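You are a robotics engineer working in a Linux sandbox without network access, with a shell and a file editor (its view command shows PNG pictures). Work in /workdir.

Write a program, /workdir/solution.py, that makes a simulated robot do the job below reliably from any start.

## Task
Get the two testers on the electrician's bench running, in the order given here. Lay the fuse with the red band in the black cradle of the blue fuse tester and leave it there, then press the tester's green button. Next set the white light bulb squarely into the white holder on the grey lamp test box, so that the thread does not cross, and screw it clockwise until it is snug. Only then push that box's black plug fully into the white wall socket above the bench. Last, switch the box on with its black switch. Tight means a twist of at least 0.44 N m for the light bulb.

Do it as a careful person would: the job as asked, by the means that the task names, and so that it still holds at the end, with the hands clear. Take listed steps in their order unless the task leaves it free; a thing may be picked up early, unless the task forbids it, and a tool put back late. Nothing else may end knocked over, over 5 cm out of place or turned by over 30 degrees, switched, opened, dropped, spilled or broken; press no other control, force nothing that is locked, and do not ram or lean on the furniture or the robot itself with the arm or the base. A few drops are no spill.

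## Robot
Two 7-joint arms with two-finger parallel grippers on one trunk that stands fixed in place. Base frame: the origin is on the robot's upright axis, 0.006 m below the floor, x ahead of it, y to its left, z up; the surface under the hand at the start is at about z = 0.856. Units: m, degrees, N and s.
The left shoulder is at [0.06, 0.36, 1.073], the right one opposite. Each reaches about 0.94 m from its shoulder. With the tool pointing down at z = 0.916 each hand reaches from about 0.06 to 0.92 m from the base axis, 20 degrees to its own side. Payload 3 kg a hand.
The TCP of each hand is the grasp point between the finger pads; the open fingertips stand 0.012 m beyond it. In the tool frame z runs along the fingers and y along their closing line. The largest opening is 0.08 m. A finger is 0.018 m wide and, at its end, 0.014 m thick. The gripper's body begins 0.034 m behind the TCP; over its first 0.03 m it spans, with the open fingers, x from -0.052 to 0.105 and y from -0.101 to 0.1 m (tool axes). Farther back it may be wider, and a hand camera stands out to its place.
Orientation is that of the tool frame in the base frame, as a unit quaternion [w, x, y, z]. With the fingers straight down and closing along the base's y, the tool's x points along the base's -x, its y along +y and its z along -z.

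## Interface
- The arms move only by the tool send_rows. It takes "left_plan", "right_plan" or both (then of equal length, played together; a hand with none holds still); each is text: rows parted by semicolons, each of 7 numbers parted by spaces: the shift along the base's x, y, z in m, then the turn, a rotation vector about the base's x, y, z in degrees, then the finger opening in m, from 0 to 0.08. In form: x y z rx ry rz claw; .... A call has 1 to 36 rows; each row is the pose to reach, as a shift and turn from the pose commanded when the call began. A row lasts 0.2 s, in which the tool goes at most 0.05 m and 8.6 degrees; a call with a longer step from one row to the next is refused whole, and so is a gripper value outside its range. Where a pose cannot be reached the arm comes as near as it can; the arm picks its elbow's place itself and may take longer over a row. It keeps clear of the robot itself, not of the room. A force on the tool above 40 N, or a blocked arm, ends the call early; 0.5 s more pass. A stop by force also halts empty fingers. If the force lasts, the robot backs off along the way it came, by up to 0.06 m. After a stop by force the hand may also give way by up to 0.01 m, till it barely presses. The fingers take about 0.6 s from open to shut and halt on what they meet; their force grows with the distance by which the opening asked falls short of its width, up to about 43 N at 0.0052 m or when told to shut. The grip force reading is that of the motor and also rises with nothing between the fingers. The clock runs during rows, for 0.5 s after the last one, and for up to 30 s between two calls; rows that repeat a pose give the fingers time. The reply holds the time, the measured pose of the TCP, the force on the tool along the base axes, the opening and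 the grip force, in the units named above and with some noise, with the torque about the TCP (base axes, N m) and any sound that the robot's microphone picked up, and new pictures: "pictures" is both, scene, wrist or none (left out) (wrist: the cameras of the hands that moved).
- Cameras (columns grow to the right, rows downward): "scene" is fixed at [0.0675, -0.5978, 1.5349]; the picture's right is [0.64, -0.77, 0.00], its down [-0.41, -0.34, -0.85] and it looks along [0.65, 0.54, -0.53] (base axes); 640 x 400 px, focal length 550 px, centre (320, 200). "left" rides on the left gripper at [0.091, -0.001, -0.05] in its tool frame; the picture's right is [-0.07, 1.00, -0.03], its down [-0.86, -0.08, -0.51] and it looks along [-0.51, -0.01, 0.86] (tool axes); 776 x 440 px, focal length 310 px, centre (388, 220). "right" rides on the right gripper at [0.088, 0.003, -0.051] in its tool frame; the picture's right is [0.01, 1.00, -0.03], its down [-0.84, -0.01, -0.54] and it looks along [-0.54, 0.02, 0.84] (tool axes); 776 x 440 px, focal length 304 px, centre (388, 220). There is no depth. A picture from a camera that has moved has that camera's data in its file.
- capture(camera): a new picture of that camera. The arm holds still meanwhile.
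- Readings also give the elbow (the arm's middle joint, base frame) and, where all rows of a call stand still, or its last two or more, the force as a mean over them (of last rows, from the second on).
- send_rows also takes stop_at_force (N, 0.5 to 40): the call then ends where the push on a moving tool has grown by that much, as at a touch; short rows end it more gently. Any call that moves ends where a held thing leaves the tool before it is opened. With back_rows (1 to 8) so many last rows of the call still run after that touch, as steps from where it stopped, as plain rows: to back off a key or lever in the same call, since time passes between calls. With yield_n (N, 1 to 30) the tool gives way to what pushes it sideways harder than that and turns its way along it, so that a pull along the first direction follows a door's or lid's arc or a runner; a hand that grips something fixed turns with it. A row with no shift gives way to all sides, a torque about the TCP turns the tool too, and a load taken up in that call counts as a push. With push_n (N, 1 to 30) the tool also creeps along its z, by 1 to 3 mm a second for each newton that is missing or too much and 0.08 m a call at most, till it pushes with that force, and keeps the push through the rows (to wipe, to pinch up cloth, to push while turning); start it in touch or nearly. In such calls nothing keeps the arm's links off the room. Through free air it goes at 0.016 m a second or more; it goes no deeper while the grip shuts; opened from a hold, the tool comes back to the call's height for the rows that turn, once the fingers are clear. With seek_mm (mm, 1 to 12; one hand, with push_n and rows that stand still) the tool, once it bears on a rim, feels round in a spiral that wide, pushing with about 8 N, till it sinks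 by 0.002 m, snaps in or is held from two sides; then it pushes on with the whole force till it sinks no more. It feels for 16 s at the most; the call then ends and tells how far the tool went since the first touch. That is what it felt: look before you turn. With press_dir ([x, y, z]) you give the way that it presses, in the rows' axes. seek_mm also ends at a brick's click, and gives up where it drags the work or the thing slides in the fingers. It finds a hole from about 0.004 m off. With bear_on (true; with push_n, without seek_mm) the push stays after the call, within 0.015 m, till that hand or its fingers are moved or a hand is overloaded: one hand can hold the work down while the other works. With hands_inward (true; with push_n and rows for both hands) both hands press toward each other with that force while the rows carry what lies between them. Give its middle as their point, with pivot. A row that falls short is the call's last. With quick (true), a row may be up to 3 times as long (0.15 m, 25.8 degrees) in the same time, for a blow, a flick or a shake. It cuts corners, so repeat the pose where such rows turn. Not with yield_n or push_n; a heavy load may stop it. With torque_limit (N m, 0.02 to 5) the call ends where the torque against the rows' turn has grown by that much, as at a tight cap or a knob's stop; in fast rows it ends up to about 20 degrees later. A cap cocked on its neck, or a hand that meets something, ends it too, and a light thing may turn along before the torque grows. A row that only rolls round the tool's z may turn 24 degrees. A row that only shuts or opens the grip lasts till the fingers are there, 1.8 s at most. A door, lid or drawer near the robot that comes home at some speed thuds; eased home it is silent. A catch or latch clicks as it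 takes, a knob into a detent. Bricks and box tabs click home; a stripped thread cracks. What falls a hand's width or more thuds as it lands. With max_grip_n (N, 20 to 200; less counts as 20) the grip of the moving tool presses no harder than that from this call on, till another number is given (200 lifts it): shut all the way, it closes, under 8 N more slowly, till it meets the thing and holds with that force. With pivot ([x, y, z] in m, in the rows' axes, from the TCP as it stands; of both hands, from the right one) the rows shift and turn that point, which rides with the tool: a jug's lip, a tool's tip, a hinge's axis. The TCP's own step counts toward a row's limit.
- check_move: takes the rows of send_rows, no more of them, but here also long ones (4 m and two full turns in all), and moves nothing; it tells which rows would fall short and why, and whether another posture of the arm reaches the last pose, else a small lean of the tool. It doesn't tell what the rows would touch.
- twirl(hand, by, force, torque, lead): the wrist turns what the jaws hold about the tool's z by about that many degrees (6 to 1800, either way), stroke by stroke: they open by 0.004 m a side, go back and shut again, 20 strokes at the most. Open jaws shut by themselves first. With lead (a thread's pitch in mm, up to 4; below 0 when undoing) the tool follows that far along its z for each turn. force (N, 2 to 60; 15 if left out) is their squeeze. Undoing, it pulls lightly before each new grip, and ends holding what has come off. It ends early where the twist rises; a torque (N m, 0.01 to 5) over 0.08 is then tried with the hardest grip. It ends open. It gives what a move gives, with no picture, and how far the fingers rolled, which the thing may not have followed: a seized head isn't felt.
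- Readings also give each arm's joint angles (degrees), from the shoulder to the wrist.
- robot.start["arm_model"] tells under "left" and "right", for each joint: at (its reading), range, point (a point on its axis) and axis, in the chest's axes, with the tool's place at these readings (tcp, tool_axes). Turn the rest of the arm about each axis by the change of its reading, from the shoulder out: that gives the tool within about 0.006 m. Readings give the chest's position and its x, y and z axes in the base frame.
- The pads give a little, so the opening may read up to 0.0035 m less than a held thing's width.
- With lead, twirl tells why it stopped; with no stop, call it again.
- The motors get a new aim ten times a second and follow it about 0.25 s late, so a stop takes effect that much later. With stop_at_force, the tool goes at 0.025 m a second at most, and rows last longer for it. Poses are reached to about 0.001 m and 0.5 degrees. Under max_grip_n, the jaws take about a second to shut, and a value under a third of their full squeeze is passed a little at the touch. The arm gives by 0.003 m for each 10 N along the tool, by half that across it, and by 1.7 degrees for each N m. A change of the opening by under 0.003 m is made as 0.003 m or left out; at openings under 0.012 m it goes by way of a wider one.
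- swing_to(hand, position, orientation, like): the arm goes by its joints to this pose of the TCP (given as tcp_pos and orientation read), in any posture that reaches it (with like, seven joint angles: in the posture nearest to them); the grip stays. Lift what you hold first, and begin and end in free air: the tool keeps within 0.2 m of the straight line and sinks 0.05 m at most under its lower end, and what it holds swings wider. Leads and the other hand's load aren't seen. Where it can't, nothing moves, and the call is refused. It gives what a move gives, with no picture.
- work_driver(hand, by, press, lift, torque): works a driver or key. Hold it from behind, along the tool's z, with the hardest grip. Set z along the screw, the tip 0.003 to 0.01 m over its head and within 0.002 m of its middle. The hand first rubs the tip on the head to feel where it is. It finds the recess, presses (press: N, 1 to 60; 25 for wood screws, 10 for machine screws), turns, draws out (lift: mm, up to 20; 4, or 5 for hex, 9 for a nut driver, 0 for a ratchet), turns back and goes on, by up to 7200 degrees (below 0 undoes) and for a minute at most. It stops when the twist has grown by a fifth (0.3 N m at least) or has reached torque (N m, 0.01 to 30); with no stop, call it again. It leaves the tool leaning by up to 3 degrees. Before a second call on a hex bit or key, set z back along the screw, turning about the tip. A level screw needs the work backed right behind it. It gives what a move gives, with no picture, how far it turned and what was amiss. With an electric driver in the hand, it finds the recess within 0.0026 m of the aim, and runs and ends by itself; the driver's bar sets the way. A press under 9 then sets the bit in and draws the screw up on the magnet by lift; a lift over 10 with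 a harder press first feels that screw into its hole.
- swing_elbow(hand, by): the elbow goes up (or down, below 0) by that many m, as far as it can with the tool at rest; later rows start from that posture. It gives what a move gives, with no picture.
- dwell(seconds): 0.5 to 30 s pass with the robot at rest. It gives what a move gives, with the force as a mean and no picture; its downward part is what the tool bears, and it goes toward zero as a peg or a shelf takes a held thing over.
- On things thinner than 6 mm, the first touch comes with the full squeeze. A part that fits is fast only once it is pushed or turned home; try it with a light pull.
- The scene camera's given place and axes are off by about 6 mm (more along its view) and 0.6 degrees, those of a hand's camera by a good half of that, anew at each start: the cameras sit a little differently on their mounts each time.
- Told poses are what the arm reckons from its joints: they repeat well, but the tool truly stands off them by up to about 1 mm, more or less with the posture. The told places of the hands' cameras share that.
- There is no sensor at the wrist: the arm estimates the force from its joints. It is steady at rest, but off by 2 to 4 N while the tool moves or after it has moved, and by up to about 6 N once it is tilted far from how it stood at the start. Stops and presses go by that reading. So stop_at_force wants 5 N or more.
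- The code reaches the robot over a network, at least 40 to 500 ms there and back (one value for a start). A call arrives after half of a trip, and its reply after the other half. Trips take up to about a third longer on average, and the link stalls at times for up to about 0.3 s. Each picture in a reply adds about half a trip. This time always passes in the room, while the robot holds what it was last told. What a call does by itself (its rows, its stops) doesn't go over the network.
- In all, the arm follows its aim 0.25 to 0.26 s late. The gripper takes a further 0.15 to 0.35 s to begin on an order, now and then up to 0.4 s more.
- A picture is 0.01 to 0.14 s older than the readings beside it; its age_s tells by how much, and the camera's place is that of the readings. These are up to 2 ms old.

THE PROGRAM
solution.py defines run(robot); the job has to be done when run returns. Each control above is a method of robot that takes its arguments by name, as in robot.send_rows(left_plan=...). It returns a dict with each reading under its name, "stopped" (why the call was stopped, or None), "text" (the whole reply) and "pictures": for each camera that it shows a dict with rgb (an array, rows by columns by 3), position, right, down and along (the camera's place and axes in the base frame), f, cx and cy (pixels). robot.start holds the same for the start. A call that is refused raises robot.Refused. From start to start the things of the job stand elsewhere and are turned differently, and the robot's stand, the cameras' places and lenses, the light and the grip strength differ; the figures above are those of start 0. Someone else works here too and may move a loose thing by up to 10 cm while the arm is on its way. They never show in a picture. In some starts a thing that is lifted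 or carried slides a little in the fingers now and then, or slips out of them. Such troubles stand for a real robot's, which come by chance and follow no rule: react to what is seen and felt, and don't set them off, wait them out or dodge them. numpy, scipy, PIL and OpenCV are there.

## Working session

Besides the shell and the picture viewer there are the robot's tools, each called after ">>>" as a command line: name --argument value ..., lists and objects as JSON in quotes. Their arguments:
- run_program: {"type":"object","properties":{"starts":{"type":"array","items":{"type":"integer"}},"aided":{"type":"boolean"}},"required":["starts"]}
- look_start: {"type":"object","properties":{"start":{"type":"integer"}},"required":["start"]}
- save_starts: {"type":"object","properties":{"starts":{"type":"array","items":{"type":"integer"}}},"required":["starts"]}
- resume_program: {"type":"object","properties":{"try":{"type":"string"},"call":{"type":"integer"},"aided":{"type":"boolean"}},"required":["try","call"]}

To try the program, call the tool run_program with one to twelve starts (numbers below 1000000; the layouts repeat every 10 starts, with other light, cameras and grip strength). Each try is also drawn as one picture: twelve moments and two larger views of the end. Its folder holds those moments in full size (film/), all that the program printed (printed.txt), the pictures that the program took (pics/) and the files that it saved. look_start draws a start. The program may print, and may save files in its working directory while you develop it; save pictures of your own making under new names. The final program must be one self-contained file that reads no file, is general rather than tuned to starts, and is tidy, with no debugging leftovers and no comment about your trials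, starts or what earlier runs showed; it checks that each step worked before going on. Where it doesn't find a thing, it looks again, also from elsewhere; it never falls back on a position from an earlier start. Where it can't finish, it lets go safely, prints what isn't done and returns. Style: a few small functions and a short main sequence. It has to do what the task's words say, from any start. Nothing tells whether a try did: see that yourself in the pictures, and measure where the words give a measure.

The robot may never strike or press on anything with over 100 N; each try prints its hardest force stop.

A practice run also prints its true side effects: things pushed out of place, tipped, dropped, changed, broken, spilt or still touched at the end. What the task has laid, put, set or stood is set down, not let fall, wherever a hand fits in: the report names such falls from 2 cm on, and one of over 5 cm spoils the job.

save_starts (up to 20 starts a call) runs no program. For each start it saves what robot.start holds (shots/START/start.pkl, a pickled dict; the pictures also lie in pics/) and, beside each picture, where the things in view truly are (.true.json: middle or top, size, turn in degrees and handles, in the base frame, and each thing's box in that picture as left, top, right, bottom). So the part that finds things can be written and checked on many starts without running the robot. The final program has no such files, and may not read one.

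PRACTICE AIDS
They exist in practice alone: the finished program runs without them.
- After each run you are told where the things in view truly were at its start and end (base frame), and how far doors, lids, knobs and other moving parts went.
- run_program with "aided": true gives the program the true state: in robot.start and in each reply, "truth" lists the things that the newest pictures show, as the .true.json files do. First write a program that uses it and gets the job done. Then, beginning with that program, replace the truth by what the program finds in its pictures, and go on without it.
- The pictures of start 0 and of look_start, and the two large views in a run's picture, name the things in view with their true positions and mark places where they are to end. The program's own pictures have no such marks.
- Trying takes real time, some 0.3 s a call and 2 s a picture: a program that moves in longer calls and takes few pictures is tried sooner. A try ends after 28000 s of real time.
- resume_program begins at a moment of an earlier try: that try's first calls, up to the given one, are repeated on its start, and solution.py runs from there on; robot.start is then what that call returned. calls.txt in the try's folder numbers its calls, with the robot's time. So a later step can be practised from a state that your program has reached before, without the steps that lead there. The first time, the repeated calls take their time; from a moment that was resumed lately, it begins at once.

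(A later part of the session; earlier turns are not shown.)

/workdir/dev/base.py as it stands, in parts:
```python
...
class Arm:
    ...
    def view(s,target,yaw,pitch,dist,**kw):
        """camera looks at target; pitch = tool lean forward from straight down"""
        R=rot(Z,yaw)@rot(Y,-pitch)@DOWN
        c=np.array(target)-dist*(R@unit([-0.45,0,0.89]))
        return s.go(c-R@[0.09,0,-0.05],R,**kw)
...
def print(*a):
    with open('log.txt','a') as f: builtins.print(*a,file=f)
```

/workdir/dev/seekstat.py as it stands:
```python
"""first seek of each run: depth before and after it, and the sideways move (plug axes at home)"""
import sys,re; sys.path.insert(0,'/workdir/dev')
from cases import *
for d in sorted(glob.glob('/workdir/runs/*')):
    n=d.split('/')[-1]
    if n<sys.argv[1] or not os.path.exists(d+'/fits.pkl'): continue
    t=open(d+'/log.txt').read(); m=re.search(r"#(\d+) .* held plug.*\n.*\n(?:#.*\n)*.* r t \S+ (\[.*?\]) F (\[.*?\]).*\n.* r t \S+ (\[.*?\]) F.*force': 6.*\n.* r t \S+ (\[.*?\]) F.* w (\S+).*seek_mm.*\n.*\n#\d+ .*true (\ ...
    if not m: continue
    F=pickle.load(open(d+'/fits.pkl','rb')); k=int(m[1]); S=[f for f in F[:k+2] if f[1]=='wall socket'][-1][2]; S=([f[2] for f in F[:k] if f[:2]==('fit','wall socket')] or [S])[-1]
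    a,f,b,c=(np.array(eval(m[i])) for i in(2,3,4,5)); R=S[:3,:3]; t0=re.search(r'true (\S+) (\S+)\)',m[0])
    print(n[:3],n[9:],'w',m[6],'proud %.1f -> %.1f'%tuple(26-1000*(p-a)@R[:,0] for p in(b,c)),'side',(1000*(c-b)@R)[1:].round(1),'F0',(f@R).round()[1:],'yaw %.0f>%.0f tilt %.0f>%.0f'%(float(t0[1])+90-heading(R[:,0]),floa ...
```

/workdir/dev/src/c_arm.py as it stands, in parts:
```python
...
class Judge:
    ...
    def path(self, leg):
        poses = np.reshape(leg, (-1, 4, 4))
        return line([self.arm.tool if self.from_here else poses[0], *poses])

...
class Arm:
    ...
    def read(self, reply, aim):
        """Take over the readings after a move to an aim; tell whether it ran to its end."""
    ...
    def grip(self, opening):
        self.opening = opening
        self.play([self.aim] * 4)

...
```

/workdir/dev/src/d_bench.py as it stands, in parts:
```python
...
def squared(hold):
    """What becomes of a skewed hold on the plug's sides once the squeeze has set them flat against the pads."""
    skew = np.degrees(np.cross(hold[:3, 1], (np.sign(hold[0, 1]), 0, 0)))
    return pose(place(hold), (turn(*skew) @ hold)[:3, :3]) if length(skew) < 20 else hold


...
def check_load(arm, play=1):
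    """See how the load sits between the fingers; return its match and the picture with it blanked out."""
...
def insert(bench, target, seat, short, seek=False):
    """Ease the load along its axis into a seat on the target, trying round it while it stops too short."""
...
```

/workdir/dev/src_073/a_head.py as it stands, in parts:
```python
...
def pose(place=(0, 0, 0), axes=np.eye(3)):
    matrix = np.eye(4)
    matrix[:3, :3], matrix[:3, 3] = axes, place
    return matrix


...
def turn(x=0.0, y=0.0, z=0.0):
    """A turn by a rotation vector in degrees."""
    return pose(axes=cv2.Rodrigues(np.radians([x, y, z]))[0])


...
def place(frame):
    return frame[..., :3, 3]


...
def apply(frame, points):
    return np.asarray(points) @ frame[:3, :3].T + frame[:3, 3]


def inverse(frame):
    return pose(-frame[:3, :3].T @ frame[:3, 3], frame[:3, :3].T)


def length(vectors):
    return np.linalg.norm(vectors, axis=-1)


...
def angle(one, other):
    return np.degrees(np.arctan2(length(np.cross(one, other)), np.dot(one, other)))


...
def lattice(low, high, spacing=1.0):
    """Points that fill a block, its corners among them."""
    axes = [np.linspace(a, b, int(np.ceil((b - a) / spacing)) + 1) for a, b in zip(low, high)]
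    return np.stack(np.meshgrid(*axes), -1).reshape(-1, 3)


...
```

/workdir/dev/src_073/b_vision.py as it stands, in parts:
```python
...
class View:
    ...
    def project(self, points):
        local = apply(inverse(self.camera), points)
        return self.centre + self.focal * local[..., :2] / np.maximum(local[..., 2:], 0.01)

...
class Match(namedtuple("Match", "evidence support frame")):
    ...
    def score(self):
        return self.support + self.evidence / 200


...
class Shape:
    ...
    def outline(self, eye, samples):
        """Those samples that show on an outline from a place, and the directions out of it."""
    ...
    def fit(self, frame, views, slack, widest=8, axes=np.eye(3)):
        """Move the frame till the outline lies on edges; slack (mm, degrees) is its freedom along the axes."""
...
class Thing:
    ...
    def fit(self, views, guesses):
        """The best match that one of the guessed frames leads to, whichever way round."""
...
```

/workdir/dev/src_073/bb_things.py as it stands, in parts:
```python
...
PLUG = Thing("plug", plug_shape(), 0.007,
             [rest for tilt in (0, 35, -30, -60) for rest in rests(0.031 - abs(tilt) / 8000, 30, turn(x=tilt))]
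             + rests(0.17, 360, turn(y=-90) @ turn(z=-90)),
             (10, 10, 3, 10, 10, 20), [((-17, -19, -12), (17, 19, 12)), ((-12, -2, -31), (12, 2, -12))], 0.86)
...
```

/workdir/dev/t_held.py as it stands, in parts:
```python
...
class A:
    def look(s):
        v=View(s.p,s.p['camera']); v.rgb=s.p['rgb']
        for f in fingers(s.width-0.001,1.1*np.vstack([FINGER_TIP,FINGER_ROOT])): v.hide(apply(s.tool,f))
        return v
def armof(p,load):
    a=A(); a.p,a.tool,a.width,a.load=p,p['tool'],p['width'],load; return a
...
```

View /tmp/m.png

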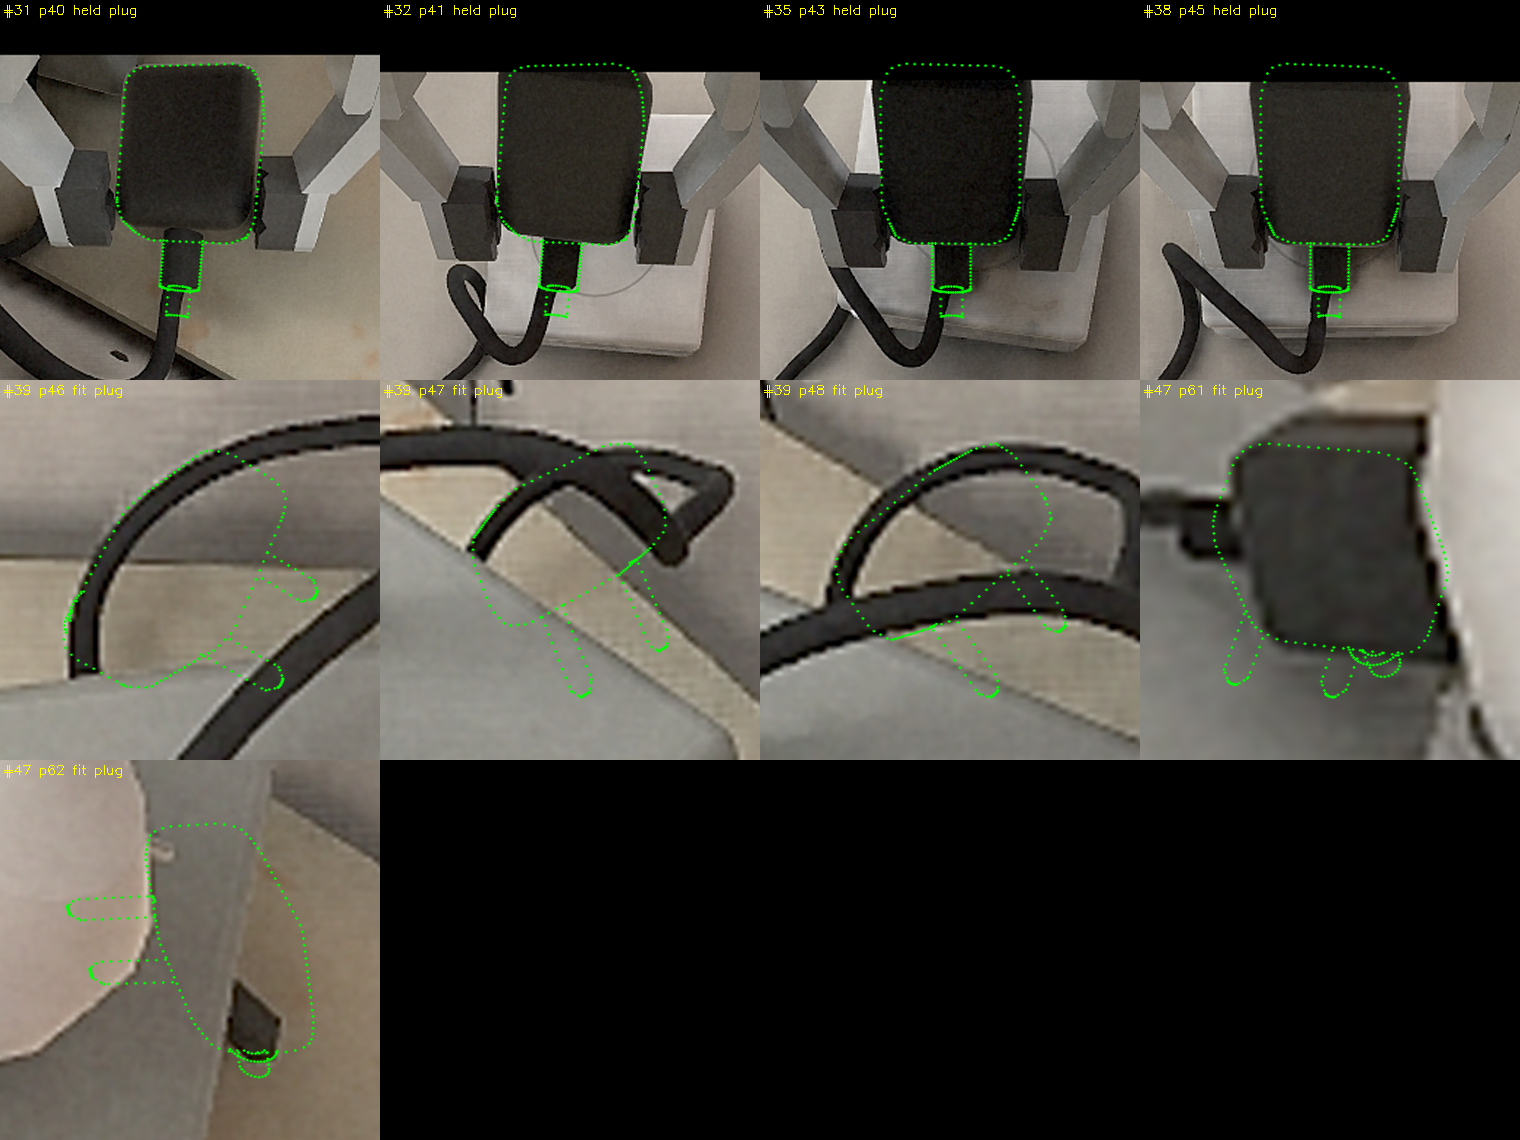

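```bash
cd /workdir; ls -t dev/*.py | head -60 | tr '\n' ' '; echo; grep -l fit_in_hand dev/*.py; sed -n 1,70p dev/dbg2.py | cut -c1-260
```

```text
dev/t_tumbled.py dev/t_route.py dev/plan.py dev/t_swing.py dev/t_tumb2.py dev/e_steps_slidefirst.py dev/t_give.py dev/dbg2.py dev/t_boxbulb.py dev/bandset.py dev/x_ins.py dev/heldset.py dev/t_push.py dev/seekstat.py dev/t_odd.py dev/oddset.py dev/plugstat.py dev/at.py dev/x_plug.py dev/t_cal.py dev/lint.py dev/x_bulb.py dev/t_fit.py dev/errs.py dev/v_held.py dev/t_held.py dev/fits.py dev/downs.py dev/crop.py dev/jit2.py dev/x_go.py dev/x_end.py dev/jit.py dev/x_far.py dev/t_cord.py dev/spans.py dev/replay.py dev/way.py dev/routes.py dev/ways.py dev/x_seek.py dev/x_slide.py dev/e_steps_shove.py dev/e9.py dev/restore.py dev/tr.py dev/x1.py dev/cases.py dev/why.py dev/pics.py dev/nofuse.py dev/e8.py dev/x0.py dev/sub.py dev/t_find.py dev/vis.py dev/ba.py dev/tune1.py dev/e7.py dev/dbg.py 

# ---- more debug hooks: errors against the truth
def _true(name):
    T=TRUTH
    try:
        if name.endswith(' fuse'): t=T[name]; return np.array(t['centre']),t
        if name=='fuse tester': t=T['fuse cradle']; return apply(pose(t['top'])@turn(z=t['yaw']+90),(.085,-.046,.008)),t
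        if name=='bulb': t=T['light bulb']; return np.array(t['centre']),t
        if name=='lamp test box': t=T['lamp test box']; return apply(pose(t['centre'])@turn(z=t['yaw']),(-.04,0,.0475)),t
        if name=='plug': t=T['lamp test box plug']; return np.array(t['centre']),t
        if name=='wall socket': t=T['lamp test box socket']; return apply(pose(t['centre'])@turn(z=t['yaw']+90),(-.011,0,0)),t
    except KeyError: pass
    return None,None
def _err(thing,F):
    p,t=_true(thing.name); c=apply(F,{'bulb':(0,0,-.0265),'plug':(0,0,-.0095)}.get(thing.name,(0,0,0)))
    s='yaw %.0f tilt %.1f'%(heading(F[:,0]),angle(F[:3,2],(0,0,1)))
    return f'{c.round(3)} {s}' if p is None else f'err {((c-p)*1000).round(1)} {s} (true {t["yaw"]:.0f} {t.get("tilt")})'
FITS=[]; _last=[None]
def _wrap(owner,name,after=None,before=None):
    f=owner[name] if isinstance(owner,dict) else getattr(owner,name)
    def g(*a,**k):
        if before: before(*a,**k)
        r=f(*a,**k)
        if after: after(r,*a,**k)
        return r
    g.__name__=f.__name__; g.__doc__=f.__doc__
    if isinstance(owner,dict): owner[name]=g
    else: setattr(owner,name,g)
_G=globals()
def _m(): m=_last[0]; return 'sup %.2f ev %.0f'%(m.support,m.evidence)
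def _note(kind,thing,F,n=1):
    FITS.append((kind,thing.name,F,[(len(LOG)-n+i,_cams[len(LOG)-n+i]) for i in range(n)])); log(f'#{len(FITS)-1} [{SPY.n}]',kind,thing.name,_m(),_err(thing,F))
_cams={}
def _tool(T): return 'head %.0f lean %.0f xz %.1f'%(heading(T[:,2]) if T[2,2]>-.999 else heading(-T[:,0]),angle(T[:3,2],(0,0,-1)),T[2,0])
_wrap(Arm,'picture',lambda v,a:_cams.__setitem__(len(LOG)-1,v.camera))
_wrap(Shape,'fit',lambda r,*a,**k:_last.__setitem__(0,r))
_wrap(_G,'best_of',lambda r,*a:_last.__setitem__(0,r))
_wrap(Arm,'calibrate',lambda r,a:log('# calib',a.side,_m(),(place(a.mount_error)*1000).round(1)))
_wrap(Thing,'fit',lambda r,t,v,g:_note('fit',t,r.frame,len(v)))
_confirm=Bench.confirm
def _c(b,t,v,*a):
    try: return _confirm(b,t,v,*a)
    finally: _note('confirm',t,_last[0].frame)
Bench.confirm=_c
_grip=[None]
def _held(r,arm,*a,**k):
    t,grip=arm.load[0],_grip[0]; _last[0]=r[0]
    _note('held',t,_last[0].frame); mv,sp=difference(inverse(grip),inverse(arm.tool)@_last[0].frame); log('#    slide',(mv*1000).round(1),sp.round(1),'w',arm.width)
_wrap(_G,'check_load',_held,lambda arm,*a,**k:_grip.__setitem__(0,arm.load[1]))
_wrap(_G,'twist',lambda r,*a:log('# twisted %.0f'%r))
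def _glow(r,v,m):
    l=v.sample(v.project(m+lathe([(0.014,-0.005),(0.014,0.012)]))[None])[0]@LIGHT; l=l[np.isfinite(l)]; log('# glows',r,len(l),'%.2f %.3f'%(l.mean(),l.std()/l.mean()))
_wrap(View,'glows',_glow)
def _chosen(r,arm,options,blocks,*a,**k):
    o=r[0]
    if len(o.poses)>1 and 'patience' not in k: log('# chose','cost %.1f'%o.cost,_tool(o.poses[1]),'->',_tool([*o.poses,*o.later][-1]),'gap',*('%.0f'%(1000*hand_clearance(line([P[0],*P]),o.opening,blocks)) for P in(o.poses,o.later) if len(P)),'open %.3f'%o.open
_wrap(Arm,'choose',_chosen)
for _n in ('find_the_bench','lay_the_fuse','press_the_button','fit_the_bulb','make_room_at_the_box','set_down','plug_in','switch_on'):
    if _n in _G: _wrap(_G,_n,before=lambda *a,_n=_n,**k:(log('##',_n,'call',SPY.n,'cpu %.0f'%time.process_time()),setattr(SPY,'tag',_n)))
STEPS=[_G[s.__name__] for s in STEPS]
_route=Arm.route
def _r(arm,goal,lack):
    n=[0,1]
    def l(s,rigour): n[:]=n[0]+1,rigour; return lack(s,rigour)
    S=_route(arm,goal,l)
    if n[1]<.7: log('# route',n[0],'rigour %.2f'%n[1],len(S))
    return S
Arm.route=_r
_quiet=[0]
_wrap(Bench,'allows',lambda r,*a:(_quiet.__setitem__(0,0),log('. allows',r)),lambda *a:_quiet.__setitem__(0,1))
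```

```bash
cd /workdir; sed -n '1,/^class Thing/p' dev/src/b_vision.py
```

```text
# ---------------------------------------------------------------- vision

LIGHT, RED, BLUE = np.eye(3)
FINGER_TIP = lattice((-0.009, 0, -0.012), (0.009, 0.014, 0.012))
FINGER_ROOT = lattice((-0.01, 0.008, -0.04), (0.01, 0.026, -0.02))


def fingers(opening, shape):
    one = shape + (0, opening / 2, 0)
    return [one, one * (1, -1, 1)]


def blur(picture, width):
    return cv2.GaussianBlur(picture, (0, 0), width)


class View:
    """A picture as three tints: brightness, red against green, and blue against yellow."""

    def __init__(self, picture, camera):
        self.camera, self.focal = camera, picture["f"]
        self.centre = np.array([picture["cx"], picture["cy"]]) - 0.5
        red, green, blue = np.moveaxis(picture["rgb"] / np.median(picture["rgb"][::4, ::4], axis=(0, 1)), 2, 0)
        light = (red + green + blue) / 3
        colours = np.dstack([red - green, blue - (red + green) / 2]) / (light[..., None] + 0.15)
        self.tints = np.float32(np.dstack([blur(2 * np.sqrt(light), 0.6), blur(colours, 1)]))

    def project(self, points):
        local = apply(inverse(self.camera), points)
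        return self.centre + self.focal * local[..., :2] / np.maximum(local[..., 2:], 0.01)

    def sample(self, pixels):
        """The tints at an n x m array of pixels; NaN where nothing is seen."""
        if pixels.size == 0:
            return np.zeros((*pixels.shape[:2], 3))
        return cv2.remap(self.tints, np.float32(pixels), None, cv2.INTER_LINEAR, borderValue=(np.nan,) * 3)

    def tint_at(self, points, tint):
        """How strong a tint is at those of the points that are seen."""
        strengths = self.sample(self.project(points)[None])[0] @ tint
        return strengths[np.isfinite(strengths)]

    def glows(self, middle):
        """Whether the glass round a place is bright and without any shading."""
        light = self.tint_at(middle + lathe([(0.014, -0.005), (0.014, 0.012)]), LIGHT)
        return len(light) > 20 and light.mean() > 2.3 and light.std() < 0.01 * light.mean()

    def hide(self, points):
        cv2.fillConvexPoly(self.tints, cv2.convexHull(np.int32(self.project(points))), (np.nan,) * 3)


def part(points, tint, spacing=0.002, bare=lambda normal: True, shiny=False):
    """Samples along the edges of a convex part that stands out from its surround by the tint, if shiny either way.

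    A sample holds its place, the edge's direction, the normals of the faces on either side
    (zero for a face that isn't bare), the tint, a weight and whether it is shiny.
    """
    hull, samples = ConvexHull(points), []
    normals = np.array([normal * bare(normal) for normal in hull.equations[:, :3]])
    for face, corner in product(np.flatnonzero(normals.any(1)), range(3)):
        inner, start, end = points[np.roll(hull.simplices[face], -corner)]
        normal, beyond = normals[face], normals[hull.neighbors[face, corner]]
        if normal @ beyond < 0.9999:
            along = (end - start) * np.sign(np.cross(end - start, normal) @ (start - inner))
            count = int(length(along) / spacing) + 1
            samples += [np.r_[start + (end - start) * (n + 0.5) / count, along, normal, beyond, tint,
                              length(along) / spacing / count, shiny] for n in range(count)]
    return np.array(samples)


class Match(namedtuple("Match", "evidence support frame")):
    """A fitted frame, with the sum and the share of its outline that lies on edges; true if convincing."""

    def __bool__(self):
        return bool(self.evidence > (12 if self.support > 0.45 else 40))

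    def score(self):
        return self.support + self.evidence / 200


def best_of(matches):
    return max(matches, key=lambda match: match.evidence)


class Shape:
    """A thing's looks: its parts, and the convex body that hides those behind it (if plain, also those before it)."""

    def __init__(self, body, main, *parts, plain=False):
        self.planes = ConvexHull(body).equations + (0, 0, 0, 0.0005)
        self.main, self.samples, self.plain = main, np.vstack([main, *parts]), plain

    def outline(self, eye, samples):
        """Those samples that show on an outline from a place, and the directions out of it."""
        sight = eye - samples[:, :3]
        front, beyond = (np.einsum("ij,ij->i", samples[:, n:n + 3], sight) > 0 for n in (6, 9))
        samples = samples[front & ~beyond]
        start, end = (points @ self.planes[:, :3].T + self.planes[:, 3] for points in (samples[:, :3], eye))
        crossing = start / (start - end + 1e-12)
        enters = np.where(start > end, crossing, -1 if self.plain else 0).max(1)
        samples = samples[enters >= np.where(start > end, 1, crossing).min(1)]
        outward = np.cross(unit(samples[:, :3] - eye), unit(samples[:, 3:6]))
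        samples[:, 15] *= np.minimum(1, 1.25 * length(outward))  # an edge that is seen end on tells little
        return samples, unit(outward)

    def edges(self, frame, view, reach):
        """Look for edges up to reach pixels beside the outline.

        Gives for each sample: how its outline moves with the six freedoms of the frame,
        the edge's offset, the edge's strength (0 to 1) and the sample's weight.
        """
        camera = inverse(frame) @ view.camera
        samples, outward = self.outline(place(camera), self.samples)
        points, rays = samples[:, :3], samples[:, :3] - place(camera)
        outward /= length(outward @ camera[:3, :2])[:, None]
        motion = outward * (view.focal / (rays @ camera[:3, 2]))[:, None]
        steps = np.arange(-reach - 1.5, reach + 1.6, 0.5)
        pixels = view.project(apply(frame, points))[:, None] + steps[:, None] * (outward @ camera[:3, :2])[:, None]
        profiles = np.sum(view.sample(pixels) * samples[:, None, 12:15], 2)
        seen = np.isfinite(profiles[:, np.abs(steps) <= 2]).all(1)
        drops = profiles[seen, :-4] - profiles[seen, 4:]
        drops = np.where(samples[seen, 16:], np.abs(drops), drops)
        before, drop, after, steps = drops[:, :-2], drops[:, 1:-1], drops[:, 2:], steps[3:-3]
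        peaks = np.where((drop > before) & (drop >= after), np.maximum(drop, 0), 0)
        offsets = steps + np.where(peaks > 0, (after - before) / (8 * drop - 4 * before - 4 * after + 1e-6), 0)
        best = np.arange(len(drop)), np.argmax(np.tanh(peaks / 2) / (1 + (steps / reach) ** 2), 1)
        motion = np.c_[motion, np.cross(points, motion)]
        return motion[seen], offsets[best], np.minimum(peaks[best], 1), samples[seen, 15]

    def fit(self, frame, views, slack, widest=8, axes=np.eye(3)):
        """Move the frame till the outline lies on edges; slack (mm, degrees) is its freedom along the axes."""
        modes, moved = np.kron(np.eye(2), axes) * np.r_[np.divide(slack[:3], 1000), np.radians(slack[3:])], np.zeros(6)
        for reach in np.geomspace(max(widest, 8), 2, 7).round():
            motion, offsets, strengths, weights = map(
                np.concatenate, zip(*(self.edges(frame, view, reach) for view in views)))
            motion, step = motion @ modes, np.zeros(6)
            for scale in (reach, reach / 2, reach / 3):
                trust = weights * strengths / (1 + ((offsets - motion @ step) / scale) ** 2) ** 2 / 2
                step = np.linalg.solve((motion.T * trust) @ motion + np.eye(6), (motion.T * trust) @ offsets - moved)
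            moved, step = moved + step, modes @ step
            frame = frame @ shift(*step[:3]) @ turn(*np.degrees(step[3:]))
        agreement = weights @ (strengths / (1 + offsets ** 4))
        return Match(agreement - 0.35 * weights.sum(), agreement / (weights.sum() + 10), frame)


@dataclass(eq=False)
class Thing:
```

```bash
cd /workdir; cat dev/heldset.py | cut -c1-250; cat dev/t_held.py | cut -c1-250; python3 dev/seekstat.py 07 2>&1 | tail -40 | cut -c1-200
```

```text
"""collect the in-hand pictures of all runs as sequences -> /tmp/held_*.pkl"""
import sys,re; sys.path.insert(0,'/workdir/dev')
from cases import *
out={}
for th in (PLUG,BULB,FUSE):
    seqs=[]; last=None
    for c in cases(th.name,['held'],['04','05','06','07','08']):
        v=c.views[0]; r,i=c.id.split('#'); txt=open('/workdir/runs/%s/log.txt'%r.replace('_','_start')).read()
        s=re.search(r'^#%s \[.*\n#    slide \[(.*)\] \[(.*)\]'%i,txt,re.M)
        if not s: continue
        mv,sp=(np.array(g.split(),float) for g in s.groups()); H=inverse(v.tool)@c.frame; prior=pose(place(H)-mv/1000,(turn(*-sp)@H)[:3,:3])
        if last is None or last[0]!=r or length(place(prior-last[1]))>.0003 or length(difference(prior,last[1])[1])>.3: seqs.append(dict(grip=inverse(prior),pics=[]))
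        last=r,H
        if len(seqs[-1]['pics'])<4: seqs[-1]['pics'].append(dict(id=c.id,rgb=v.rgb,f=v.focal,cx=v.centre[0]+.5,cy=v.centre[1]+.5,camera=v.camera,tool=v.tool,width=v.width,t=c.t,old=c.frame))
    pickle.dump(seqs,open('/tmp/held_%s.pkl'%th.name[-4:],'wb')); print(th.name,len(seqs),sum(len(s['pics']) for s in seqs))
"""python3 dev/t_held.py fuse|plug|bulb [patch.py] : replay the in-hand fits in sequence"""
import sys,time; sys.path.insert(0,'/workdir/dev')
from cases import *
for _f in 'cd': exec(open(glob.glob('/workdir/dev/src/%s_*'%_f)[0]).read())
TH=dict(plug=(PLUG,-.0095),bulb=(BULB,-.0265),fuse=(FUSE,0))
class A:
    def look(s):
        v=View(s.p,s.p['camera']); v.rgb=s.p['rgb']
        for f in fingers(s.width-0.001,1.1*np.vstack([FINGER_TIP,FINGER_ROOT])): v.hide(apply(s.tool,f))
        return v
def armof(p,load):
    a=A(); a.p,a.tool,a.width,a.load=p,p['tool'],p['width'],load; return a
if __name__=='__main__':
    for f in sys.argv[2:]: exec(open(f).read())
    th,off=TH[sys.argv[1]]; E=[]; t0=time.time()
    for s in pickle.load(open('/tmp/held_%s.pkl'%sys.argv[1],'rb')):
        load=th,s['grip']; out=[]; bad=False
        for p in s['pics']:
            a=armof(p,load); m,_=check_load(a); load=a.load
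            e=1000*length(apply(m.frame,(0,0,off))-p['t']['centre']); t=angle(m.frame[:3,2],(0,0,1))-p['t'].get('tilt',0)
            if th is FUSE and p['width']>.03: t=0
            E.append((e,abs(t),m.support)); bad|=e>3.5 or abs(t)>4.5; out.append('%.2f e%.0f t%.0f'%(m.support,e,t))
        if bad: print(s['pics'][0]['id'],'w%.0f'%(1000*p['width']),' | '.join(out),flush=True)
    E=np.array(E); print(sys.argv[1:],'n',len(E),'e>3.5',(E[:,0]>3.5).sum(),'t>4.5',(E[:,1]>4.5).sum(),'median',np.median(E,0).round(2),'sup p5 %.2f'%np.percentile(E[:,2],5),'%.0fs'%(time.time()-t0))
070 132 w 0.0401 proud 12.6 -> 7.3 side [-0.8 -0.1] F0 [ 3. -2.] yaw 1>3 tilt -1>0
070 133 w 0.036 proud 13.0 -> 8.7 side [-0.2  0.8] F0 [-0. -2.] yaw -0>-0 tilt 4>3
070 134 w 0.0537 proud 12.2 -> 6.3 side [-0.1 -0.2] F0 [ 2. -0.] yaw -2>-1 tilt 0>0
070 135 w 0.036 proud 12.8 -> 5.1 side [-0.   0.8] F0 [ 4. -3.] yaw 0>0 tilt -1>-1
070 139 w 0.036 proud 13.3 -> 6.2 side [-0.2  0. ] F0 [-1. -1.] yaw 4>-1 tilt -1>0
070 141 w 0.0359 proud 11.0 -> 5.8 side [0.1 0. ] F0 [ 0. -3.] yaw 0>0 tilt 1>1
070 146 w 0.0353 proud 18.4 -> 5.4 side [0.1 1.3] F0 [-8.  1.] yaw 0>-1 tilt -2>0
072 138 w 0.0355 proud 13.0 -> 4.3 side [-0.1  0.9] F0 [-2.  1.] yaw 0>0 tilt 0>-1
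073 138 w 0.0356 proud 11.3 -> 5.4 side [-0.4 -0.1] F0 [ 0. -1.] yaw -4>-1 tilt 0>2
073 142 w 0.04 proud 11.7 -> 4.8 side [-0.9  0.2] F0 [ 0. -2.] yaw -1>2 tilt -1>-1
073 144 w 0.0539 proud 12.7 -> 5.7 side [-0.   0.3] F0 [ 1. -2.] yaw -1>-0 tilt 0>0
073 147 w 0.0395 proud 18.8 -> 4.6 side [0.4 2.4] F0 [ 1. -4.] yaw -5>-0 tilt 1>1
073 148 w 0.0529 proud 9.4 -> 6.5 side [-0.8  1. ] F0 [0. 1.] yaw -4>-0 tilt 4>0
073 149 w 0.0401 proud 10.5 -> 2.9 side [1.6 0.3] F0 [2. 4.] yaw 1>-2 tilt 0>0
073 156 w 0.0358 proud 15.8 -> 5.7 side [-0.1  0.2] F0 [-7.  2.] yaw -2>-1 tilt 1>0
074 158 w 0.036 proud 14.2 -> 8.4 side [-0.7 -0.3] F0 [ 1. -1.] yaw -3>-1 tilt 3>3
074 166 w 0.0353 proud 19.3 -> 12.6 side [1.1 2.4] F0 [-1.  2.] yaw 0>-2 tilt -3>-3
074 168 w 0.0361 proud 16.5 -> 16.0 side [-5.5  8.5] F0 [-1. 10.] yaw 0>0 tilt 12>14
074 176 w 0.0367 proud 11.0 -> 4.5 side [-0.1 -0.4] F0 [ 1. -6.] yaw 0>0 tilt -2>-1
074 178 w 0.036 proud 17.1 -> 11.6 side [ 0.1 -4.9] F0 [-1.  1.] yaw 0>0 tilt 7>9
074 188 w 0.0362 proud 10.8 -> 4.4 side [ 0.4 -3. ] F0 [1. 1.] yaw 16>13 tilt 31>39
074 198 w 0.036 proud 12.2 -> 6.3 side [-0.3  0. ] F0 [ 1. -0.] yaw -2>-1 tilt 3>2
074 208 w 0.0378 proud 12.9 -> 6.2 side [0.2 0.1] F0 [-1.  2.] yaw 2>2 tilt 1>0
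```

```bash
cd /workdir; python3 dev/heldset.py 2>&1 | tail -4 | cut -c1-200; python3 dev/t_held.py plug 2>&1 | tail -40 | cut -c1-160
```

```text
plug 154 477
bulb 98 277
red fuse 79 239
041_7#13 w45 0.46 e8 t4
042_14#13 w36 0.60 e1 t-0 | 0.29 e20 t3 | 0.20 e20 t2
043_7#14 w45 0.46 e4 t2 | 0.49 e2 t-1
044_7#30 w45 0.50 e13 t9 | 0.42 e13 t8
047_17#30 w42 0.26 e7 t5 | 0.21 e8 t-3
047_24#38 w53 0.76 e1 t-2 | 0.73 e2 t-1 | 0.73 e2 t-1 | 0.58 e5 t-1
056_17#6 w36 0.57 e2 t5 | 0.56 e1 t-2
066_116#43 w40 0.27 e7 t-39 | 0.29 e6 t2 | 0.32 e6 t1 | 0.28 e9 t3
066_116#57 w36 0.45 e18 t-131 | 0.40 e18 t-3 | 0.40 e19 t-3 | 0.41 e18 t-1
066_116#68 w36 0.49 e1 t-2 | 0.66 e0 t0 | 0.53 e0 t1 | 0.44 e11 t-15
066_123#29 w36 0.79 e1 t0 | 0.62 e2 t3 | 0.60 e2 t1 | 0.48 e3 t5
066_126#29 w36 0.34 e1 t5 | 0.50 e1 t1 | 0.40 e2 t-3
067_128#15 w36 0.54 e1 t1 | 0.54 e4 t-8 | 0.56 e4 t-8 | 0.52 e3 t-8
068_127#0 w40 0.58 e5 t0 | 0.55 e4 t0 | 0.58 e4 t-0 | 0.56 e3 t0
069_136#30 w36 0.50 e4 t2 | 0.55 e3 t-1 | 0.53 e2 t-1 | 0.53 e3 t-2
069_137#39 w40 0.57 e3 t-0 | 0.53 e4 t1 | 0.51 e4 t1 | 0.50 e3 t1
069_138#39 w36 0.51 e1 t5 | 0.55 e2 t-2 | 0.57 e2 t-2 | 0.50 e1 t-1
072_138#3 w40 0.17 e6 t-14 | 0.13 e5 t-23
072_138#8 w44 0.60 e5 t-7 | 0.54 e5 t-6
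072_138#15 w40 0.57 e3 t-6 | 0.66 e2 t-6
073_138#31 w36 0.51 e1 t6 | 0.56 e2 t-0 | 0.58 e3 t-0 | 0.52 e2 t-1
073_147#30 w40 0.50 e2 t-1 | 0.51 e4 t-0 | 0.57 e4 t-0 | 0.54 e4 t-0
073_158#31 w36 0.44 e4 t2 | 0.43 e4 t5 | 0.47 e3 t-5
074_158#37 w36 0.41 e5 t2 | 0.45 e1 t-3 | 0.56 e2 t-3 | 0.55 e3 t-2
074_166#30 w35 0.61 e1 t-0 | 0.64 e1 t1 | 0.66 e1 t1 | 0.48 e4 t3
074_168#31 w36 0.48 e2 t-1 | 0.43 e3 t-10 | 0.44 e3 t-10 | 0.44 e3 t-12
074_178#39 w36 0.52 e3 t-1 | 0.56 e2 t-7 | 0.59 e2 t-7 | 0.49 e3 t-8
074_188#31 w36 0.65 e1 t1 | 0.48 e9 t-31 | 0.44 e9 t-31 | 0.44 e11 t-39
['plug'] n 477 e>3.5 40 t>4.5 31 median [1.32 0.69 0.57] sup p5 0.40 177s
```

```bash
cd /workdir; cat > dev/t_piv.py <<'E'
"""score against pivot for in-hand pictures: python3 dev/t_piv.py SEQID.."""
import sys; sys.path.insert(0,'/workdir/dev')
from t_held import *
for f in [a for a in sys.argv[1:] if a.endswith('.py')]: exec(open(f).read())
ims=[]
for s in pickle.load(open('/tmp/held_plug.pkl','rb')):
    if s['pics'][0]['id'] not in sys.argv: continue
    load=PLUG,s['grip']
    for p in s['pics'][:3]:
        a=armof(p,load); view=a.look(); grip=squared(load[1]) if a.width<.0368 else load[1]; R=[]
        for pivot in range(-42,43,7):
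            m=max((PLUG.shape.fit(a.tool@pose(sl)@turn(y=pivot)@inverse(grip),[view],(4,1.5,4,3,2,3),20,grip[:3,:3]) for sl in lattice((-.007,0,-.007),(.007,0,.007),.007)),key=lambda m:m.score()-10*length(place(m.frame@grip-a.tool))); R.append(m)
        m,_=check_load(a); load=a.load; terr=lambda m:angle(m.frame[:3,2],(0,0,1))-p['t']['tilt']
        print(p['id'],'got %.2f t%.0f |'%(m.score(),terr(m)),' '.join('%.0f:%.2f/%.0f'%(terr(r),r.score(),1000*length(place(r.frame@grip-a.tool))) for r in R))
        if p is s['pics'][1]:
            r=min(R,key=lambda r:abs(terr(r))); c=view.project(place(r.frame)); x0,y0=int(c[0])-110,230; im=cv2.resize(np.uint8(255*(view.rgb[y0:440,x0:x0+220,::-1]/255.)**.6),None,fx=3,fy=3,interpolation=cv2.INTER_CUBIC)
            for f,col in((m.frame,(0,0,255)),(r.frame,(0,255,0))):
                S,_=PLUG.shape.outline(place(inverse(f)@view.camera),PLUG.shape.samples)
                for q in view.project(apply(f,S[:,:3])): cv2.circle(im,(int((q[0]-x0+.5)*3),int((q[1]-y0+.5)*3)),1,col,-1)
            ims.append(im)
ims+=[ims[0]*0]*(len(ims)%2); cv2.imwrite('/tmp/m.png',np.vstack([np.hstack(ims[i:i+2]) for i in range(0,len(ims),2)]))
E
python3 dev/t_piv.py '074_188#31' '074_168#31' '074_178#39' '067_128#15' 2>&1 | tail -20 | cut -c1-220
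```

```text
067_128#15 got 0.65 t1 | 38:0.43/9 31:0.45/7 25:0.55/5 20:0.57/6 12:0.59/4 6:0.63/3 1:0.72/3 7:0.69/2 13:0.62/3 18:0.49/4 27:0.36/5 33:0.37/10 40:0.27/9
067_128#16 got 0.64 t-8 | 31:0.61/7 26:0.62/10 18:0.65/7 12:0.68/6 5:0.67/3 -2:0.68/2 -8:0.72/2 -14:0.59/2 -21:0.54/5 -27:0.48/6 -34:0.36/8 -39:0.32/8 -50:0.33/11
067_128#17 got 0.67 t-8 | 33:0.59/7 25:0.66/9 18:0.63/4 12:0.67/5 5:0.67/2 -2:0.72/3 -8:0.70/1 -15:0.57/3 -21:0.57/4 -27:0.54/6 -34:0.43/8 -39:0.37/9 -51:0.34/11
074_168#31 got 0.55 t-1 | 29:0.49/8 23:0.57/10 16:0.55/7 9:0.53/6 5:0.57/4 2:0.56/6 -1:0.47/1 2:0.48/3 5:0.43/6 12:0.28/5 16:0.30/10 27:0.19/3 31:0.27/12
074_168#32 got 0.48 t-10 | 29:0.52/4 22:0.59/6 17:0.59/6 10:0.60/5 4:0.60/4 -3:0.56/1 -9:0.51/3 -17:0.47/5 -23:0.47/4 -30:0.34/10 -41:0.37/10 -43:0.37/10 -48:0.30/11
074_168#33 got 0.49 t-10 | 30:0.54/6 23:0.59/7 17:0.59/8 9:0.54/5 6:0.62/4 -3:0.55/4 -9:0.52/1 -16:0.45/2 -23:0.45/2 -30:0.33/8 -41:0.38/8 -43:0.37/10 -49:0.27/9
074_178#39 got 0.61 t-1 | 26:0.59/12 20:0.59/10 14:0.61/8 7:0.65/6 5:0.66/7 -1:0.51/1 -2:0.64/1 0:0.60/2 5:0.55/4 9:0.47/5 15:0.40/10 20:0.38/10 28:0.34/12
074_178#40 got 0.67 t-7 | 33:0.59/12 26:0.58/9 19:0.63/7 11:0.67/5 9:0.68/5 -2:0.67/2 -7:0.66/1 -13:0.58/1 -19:0.56/3 -27:0.51/7 -32:0.45/8 -41:0.33/7 -52:0.38/11
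074_178#41 got 0.71 t-7 | 32:0.58/7 25:0.58/8 18:0.67/6 11:0.70/4 9:0.71/4 -2:0.73/1 -7:0.70/0 -12:0.63/1 -19:0.51/4 -25:0.50/7 -31:0.43/8 -38:0.36/9 -53:0.35/11
074_188#31 got 0.84 t1 | 36:0.48/9 29:0.50/5 24:0.58/7 18:0.56/6 9:0.63/4 3:0.78/3 1:0.86/2 6:0.88/2 11:0.79/4 21:0.54/9 23:0.44/9 33:0.48/13 42:0.23/11
074_188#32 got 0.57 t-31 | 9:0.64/5 2:0.73/5 -4:0.72/2 -10:0.60/3 -16:0.72/2 -23:0.54/3 -29:0.47/3 -37:0.54/5 -44:0.52/13 -51:0.40/12 -55:0.31/10 -66:0.21/6 -69:0.20/6
074_188#33 got 0.50 t-31 | 8:0.60/7 2:0.69/5 -4:0.71/4 -11:0.63/5 -16:0.70/3 -23:0.57/1 -29:0.45/2 -37:0.44/2 -44:0.47/13 -53:0.39/11 -56:0.29/9 -62:0.27/9 -71:0.19/8
```

View /tmp/m.png

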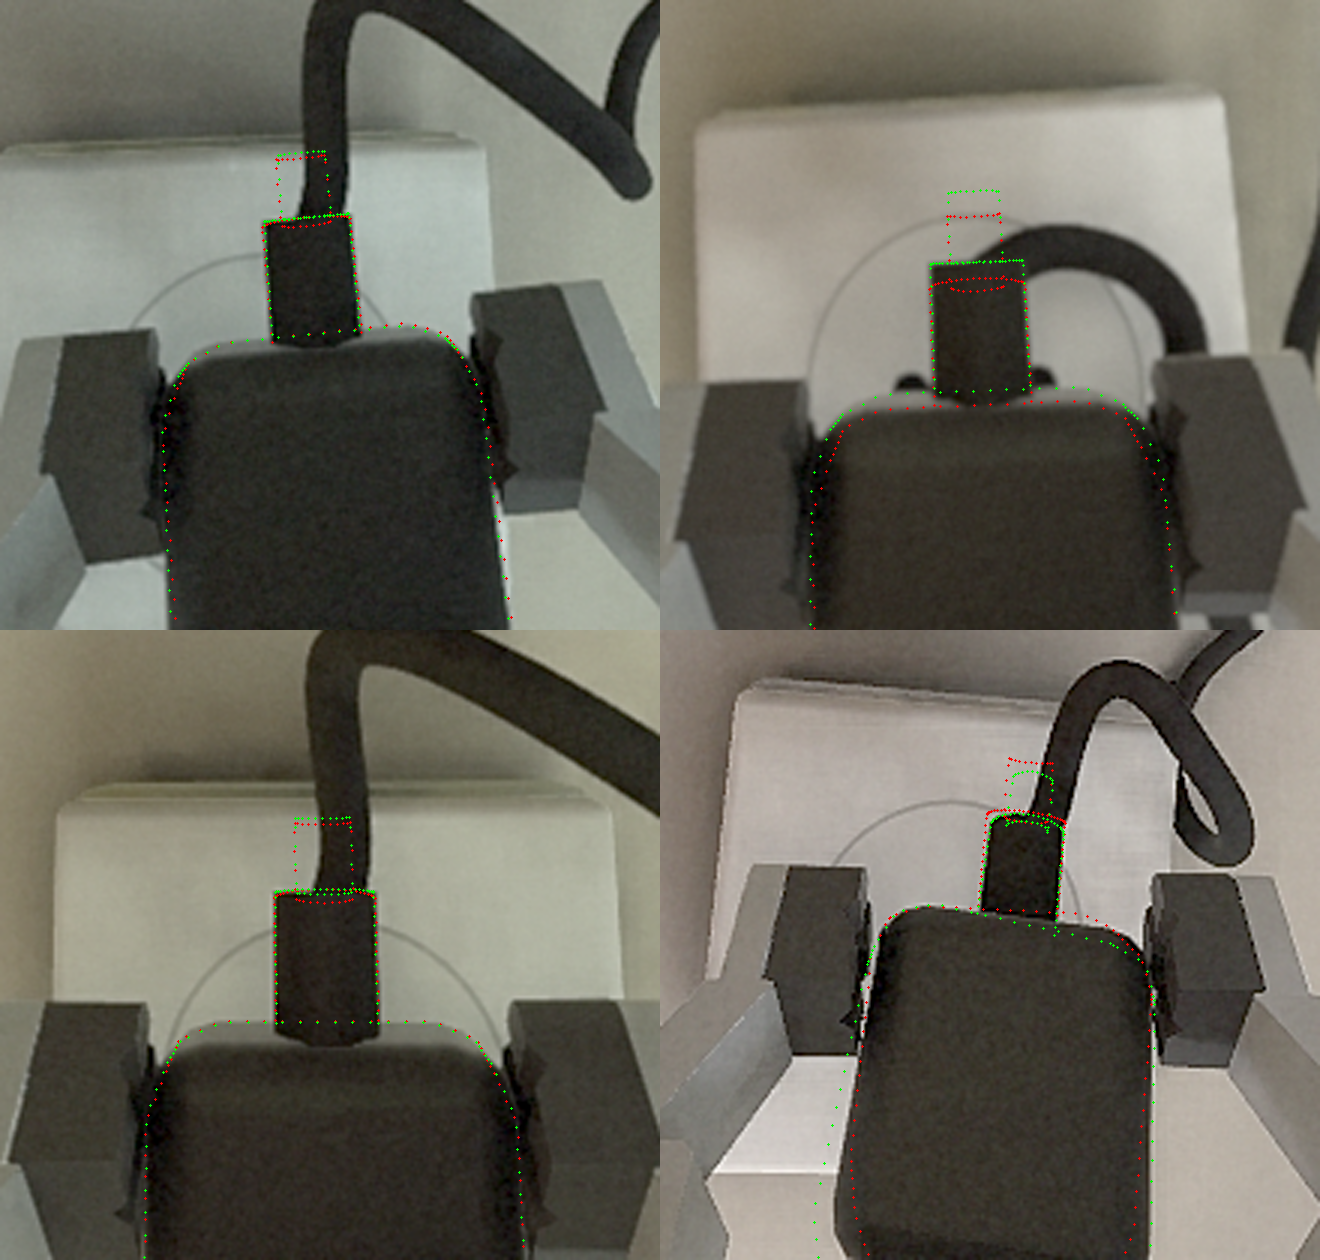

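```bash
cd /workdir; cat dev/dbg.py | cut -c1-330; cat dev/restore.py | cut -c1-250; sed -n '167,169p' runs/074_start188/calls.txt | cut -c1-400; grep -E '^.(16[6-9]|17[0-9]|180) ' runs/074_start188/log.txt | cut -c1-170
```

```text
# ---- debug hooks (development only)
import pickle, builtins, time
np.set_printoptions(precision=4,suppress=True,linewidth=200)
LOG=[]; TRUTH={}
def log(*a):
    with open('log.txt','a') as f: builtins.print(*a,file=f)
class Spy:
    def __init__(s,robot):
        s.r=robot; s.start=robot.start; s.Refused=robot.Refused; s.n=0; s.last=robot.start; s.tag=''
        s.truth(robot.start)
        if 'arm_model' not in s.start: s.start['arm_model']=pickle.load(open('/workdir/shots/0/start.pkl','rb'))['arm_model']
        for c,p in robot.start.get('pictures',{}).items(): s.keep(c,p)
    def truth(s,r):
        for t in r.get('truth') or []: TRUTH[t['name']]=t
    def keep(s,c,p):
        e=dict(p); e.update(side=c,tag=f'{s.n} {s.tag}',truth=dict(TRUTH),reply={k:v for k,v in s.last.items() if k not in('pictures','truth','text')}); LOG.append(e)
    def __getattr__(s,name):
        def call(**kw):
            s.n+=1
            try: r=getattr(s.r,name)(**kw)
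            except s.Refused as e: log(s.n,name,'REFUSED',e,kw if name!='send_rows' else ''); raise
            s.truth(r)
            if 't' in r: s.last=r
            for c,p in r.get('pictures',{}).items(): s.keep(c,p); log(f'.{s.n} picture {len(LOG)-1}')
            if 't' in r:
                side=kw.get('hand') or ('left' if 'left_plan' in kw else 'right')
                q=np.array(r[side+'_joint angles'])
                lim={k:v for k,v in kw.items() if k not in('left_plan','right_plan','hand','position','orientation','like')}
                log(('!' if r['stopped'] or r.get('heard') else '.')+str(s.n),name,side[0],'t',r['t'],r[side+'_tcp_pos'],'F',r[side+'_contact_force'],'M',r[side+'_moment'],'w',r[side+'_gripper_width'],'q',q.round().astype(int).tolist(),
                    'dq %.1f'%np.abs(q-kw['like']).max() if 'like' in kw else '',lim or '',r.get('heard',''),(r['stopped'] or '')[:130])
            return r
        return call
_run=run
def run(robot):
    global SPY
    SPY=Spy(robot); t=time.process_time()
    try: _run(SPY)
    finally:
        pickle.dump(LOG,open('log.pkl','wb')); log('cpu',round(time.process_time()-t),'pictures',len(LOG))

def restore(robot,runname,n):
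    F=pickle.load(open(f'/workdir/runs/{runname}/fits.pkl','rb')); TH={t.name:t for t in globals().values() if isinstance(t,Thing)}; b=Bench(robot)
    L=pickle.load(open(f'/workdir/runs/{runname}/log.pkl','rb'))
    for kind,name,fr,V in F[:n+1]:
        if kind=='fit': b.frames[TH[name]]=fr
        if kind=='fit' and name=='wall socket': b.ground=raised(fr,-.17)
    k,cam=V[-1]; p=L[k]; r=p['reply']; w,x,y,z=r['right_orientation']; T=pose(r['right_tcp_pos'],Rotation.from_quat([x,y,z,w]).as_matrix())
    told=pose(p['position'],np.transpose([p[a] for a in('right','down','along')])); b.arm.mount_error=inverse(T)@cam@inverse(told)@T
    b.arm.aim=b.arm.tool
    if kind=='held': b.arm.load=TH[name],inverse(fr)@b.arm.tool; b.arm.opening=0
    return b
167 349.1 s swing_to
168 350.5 s swing_to
169 351.8 s swing_to
.166 picture 40
.167 swing_to r t 349.1 [0.9089, -0.2824, 0.9367] F [-2.4, 1.6, -4.2] M [-0.34, -0.05, -0.02] w 0.038 q [20, 54, -17, 73, 69, 15, 107] dq 2.1   
.168 swing_to r t 350.5 [0.9002, -0.3068, 0.9756] F [-0.2, 0.7, -0.8] M [-0.22, -0.05, -0.18] w 0.038 q [5, 47, 4, 79, 61, 4, 107] dq 0.5   
.169 swing_to r t 351.8 [0.8761, -0.303, 0.9927] F [0.0, 1.1, -2.4] M [-0.19, -0.15, -0.2] w 0.038 q [-8, 43, 23, 88, 52, -6, 106] dq 1.8   
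.170 swing_to r t 353.0 [0.8578, -0.3396, 1.0392] F [0.0, 0.6, -2.0] M [-0.14, 0.11, 0.04] w 0.038 q [-20, 38, 34, 94, 51, -12, 96] dq 5.8   
.171 swing_to r t 354.1 [0.8534, -0.4055, 1.0666] F [1.2, 1.3, -2.6] M [-0.2, 0.11, 0.2] w 0.038 q [-26, 36, 35, 96, 48, -12, 92] dq 8.1   
.172 swing_to r t 355.3 [0.8693, -0.4257, 1.0807] F [0.2, 2.1, -1.8] M [-0.23, 0.21, 0.0] w 0.038 q [-28, 36, 33, 95, 27, -5, 83] dq 1.3   
.173 swing_to r t 356.5 [0.8765, -0.4527, 1.086] F [0.9, 3.2, -1.4] M [-0.17, 0.25, 0.07] w 0.0378 q [-33, 38, 34, 92, 14, 1, 66] dq 2.2   
.174 swing_to r t 357.8 [0.8815, -0.4612, 1.0937] F [0.0, 2.0, -1.9] M [-0.15, 0.22, 0.09] w 0.0378 q [-35, 39, 35, 90, -4, 1, 53] dq 3.2   
.175 swing_to r t 359.0 [0.8819, -0.4672, 1.0973] F [1.2, 3.1, -1.7] M [-0.25, 0.09, 0.19] w 0.0378 q [-39, 41, 37, 89, -26, 1, 41] dq 1.8   
.176 swing_to r t 360.3 [0.8776, -0.4747, 1.0965] F [2.4, 6.6, -0.1] M [-0.03, -0.09, -0.08] w 0.038 q [-43, 43, 39, 88, -44, 0, 27] dq 3.2   
.177 swing_to r t 361.3 [0.8629, -0.4818, 1.0552] F [0.3, 0.8, -1.4] M [-0.14, 0.03, 0.22] w 0.0374 q [-44, 43, 38, 91, -49, 1, 20] dq 5.6   
.178 swing_to r t 362.1 [0.8579, -0.48, 1.0377] F [-0.8, 1.0, 0.1] M [-0.08, 0.0, 0.29] w 0.0374 q [-44, 44, 38, 91, -55, 3, 22] dq 1.5   
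.179 swing_to r t 363.1 [0.8598, -0.4647, 1.0038] F [-0.7, -0.7, 0.5] M [-0.11, -0.17, 0.23] w 0.0374 q [-44, 48, 40, 89, -62, 6, 23] dq 1.5   
.180 picture 41
```

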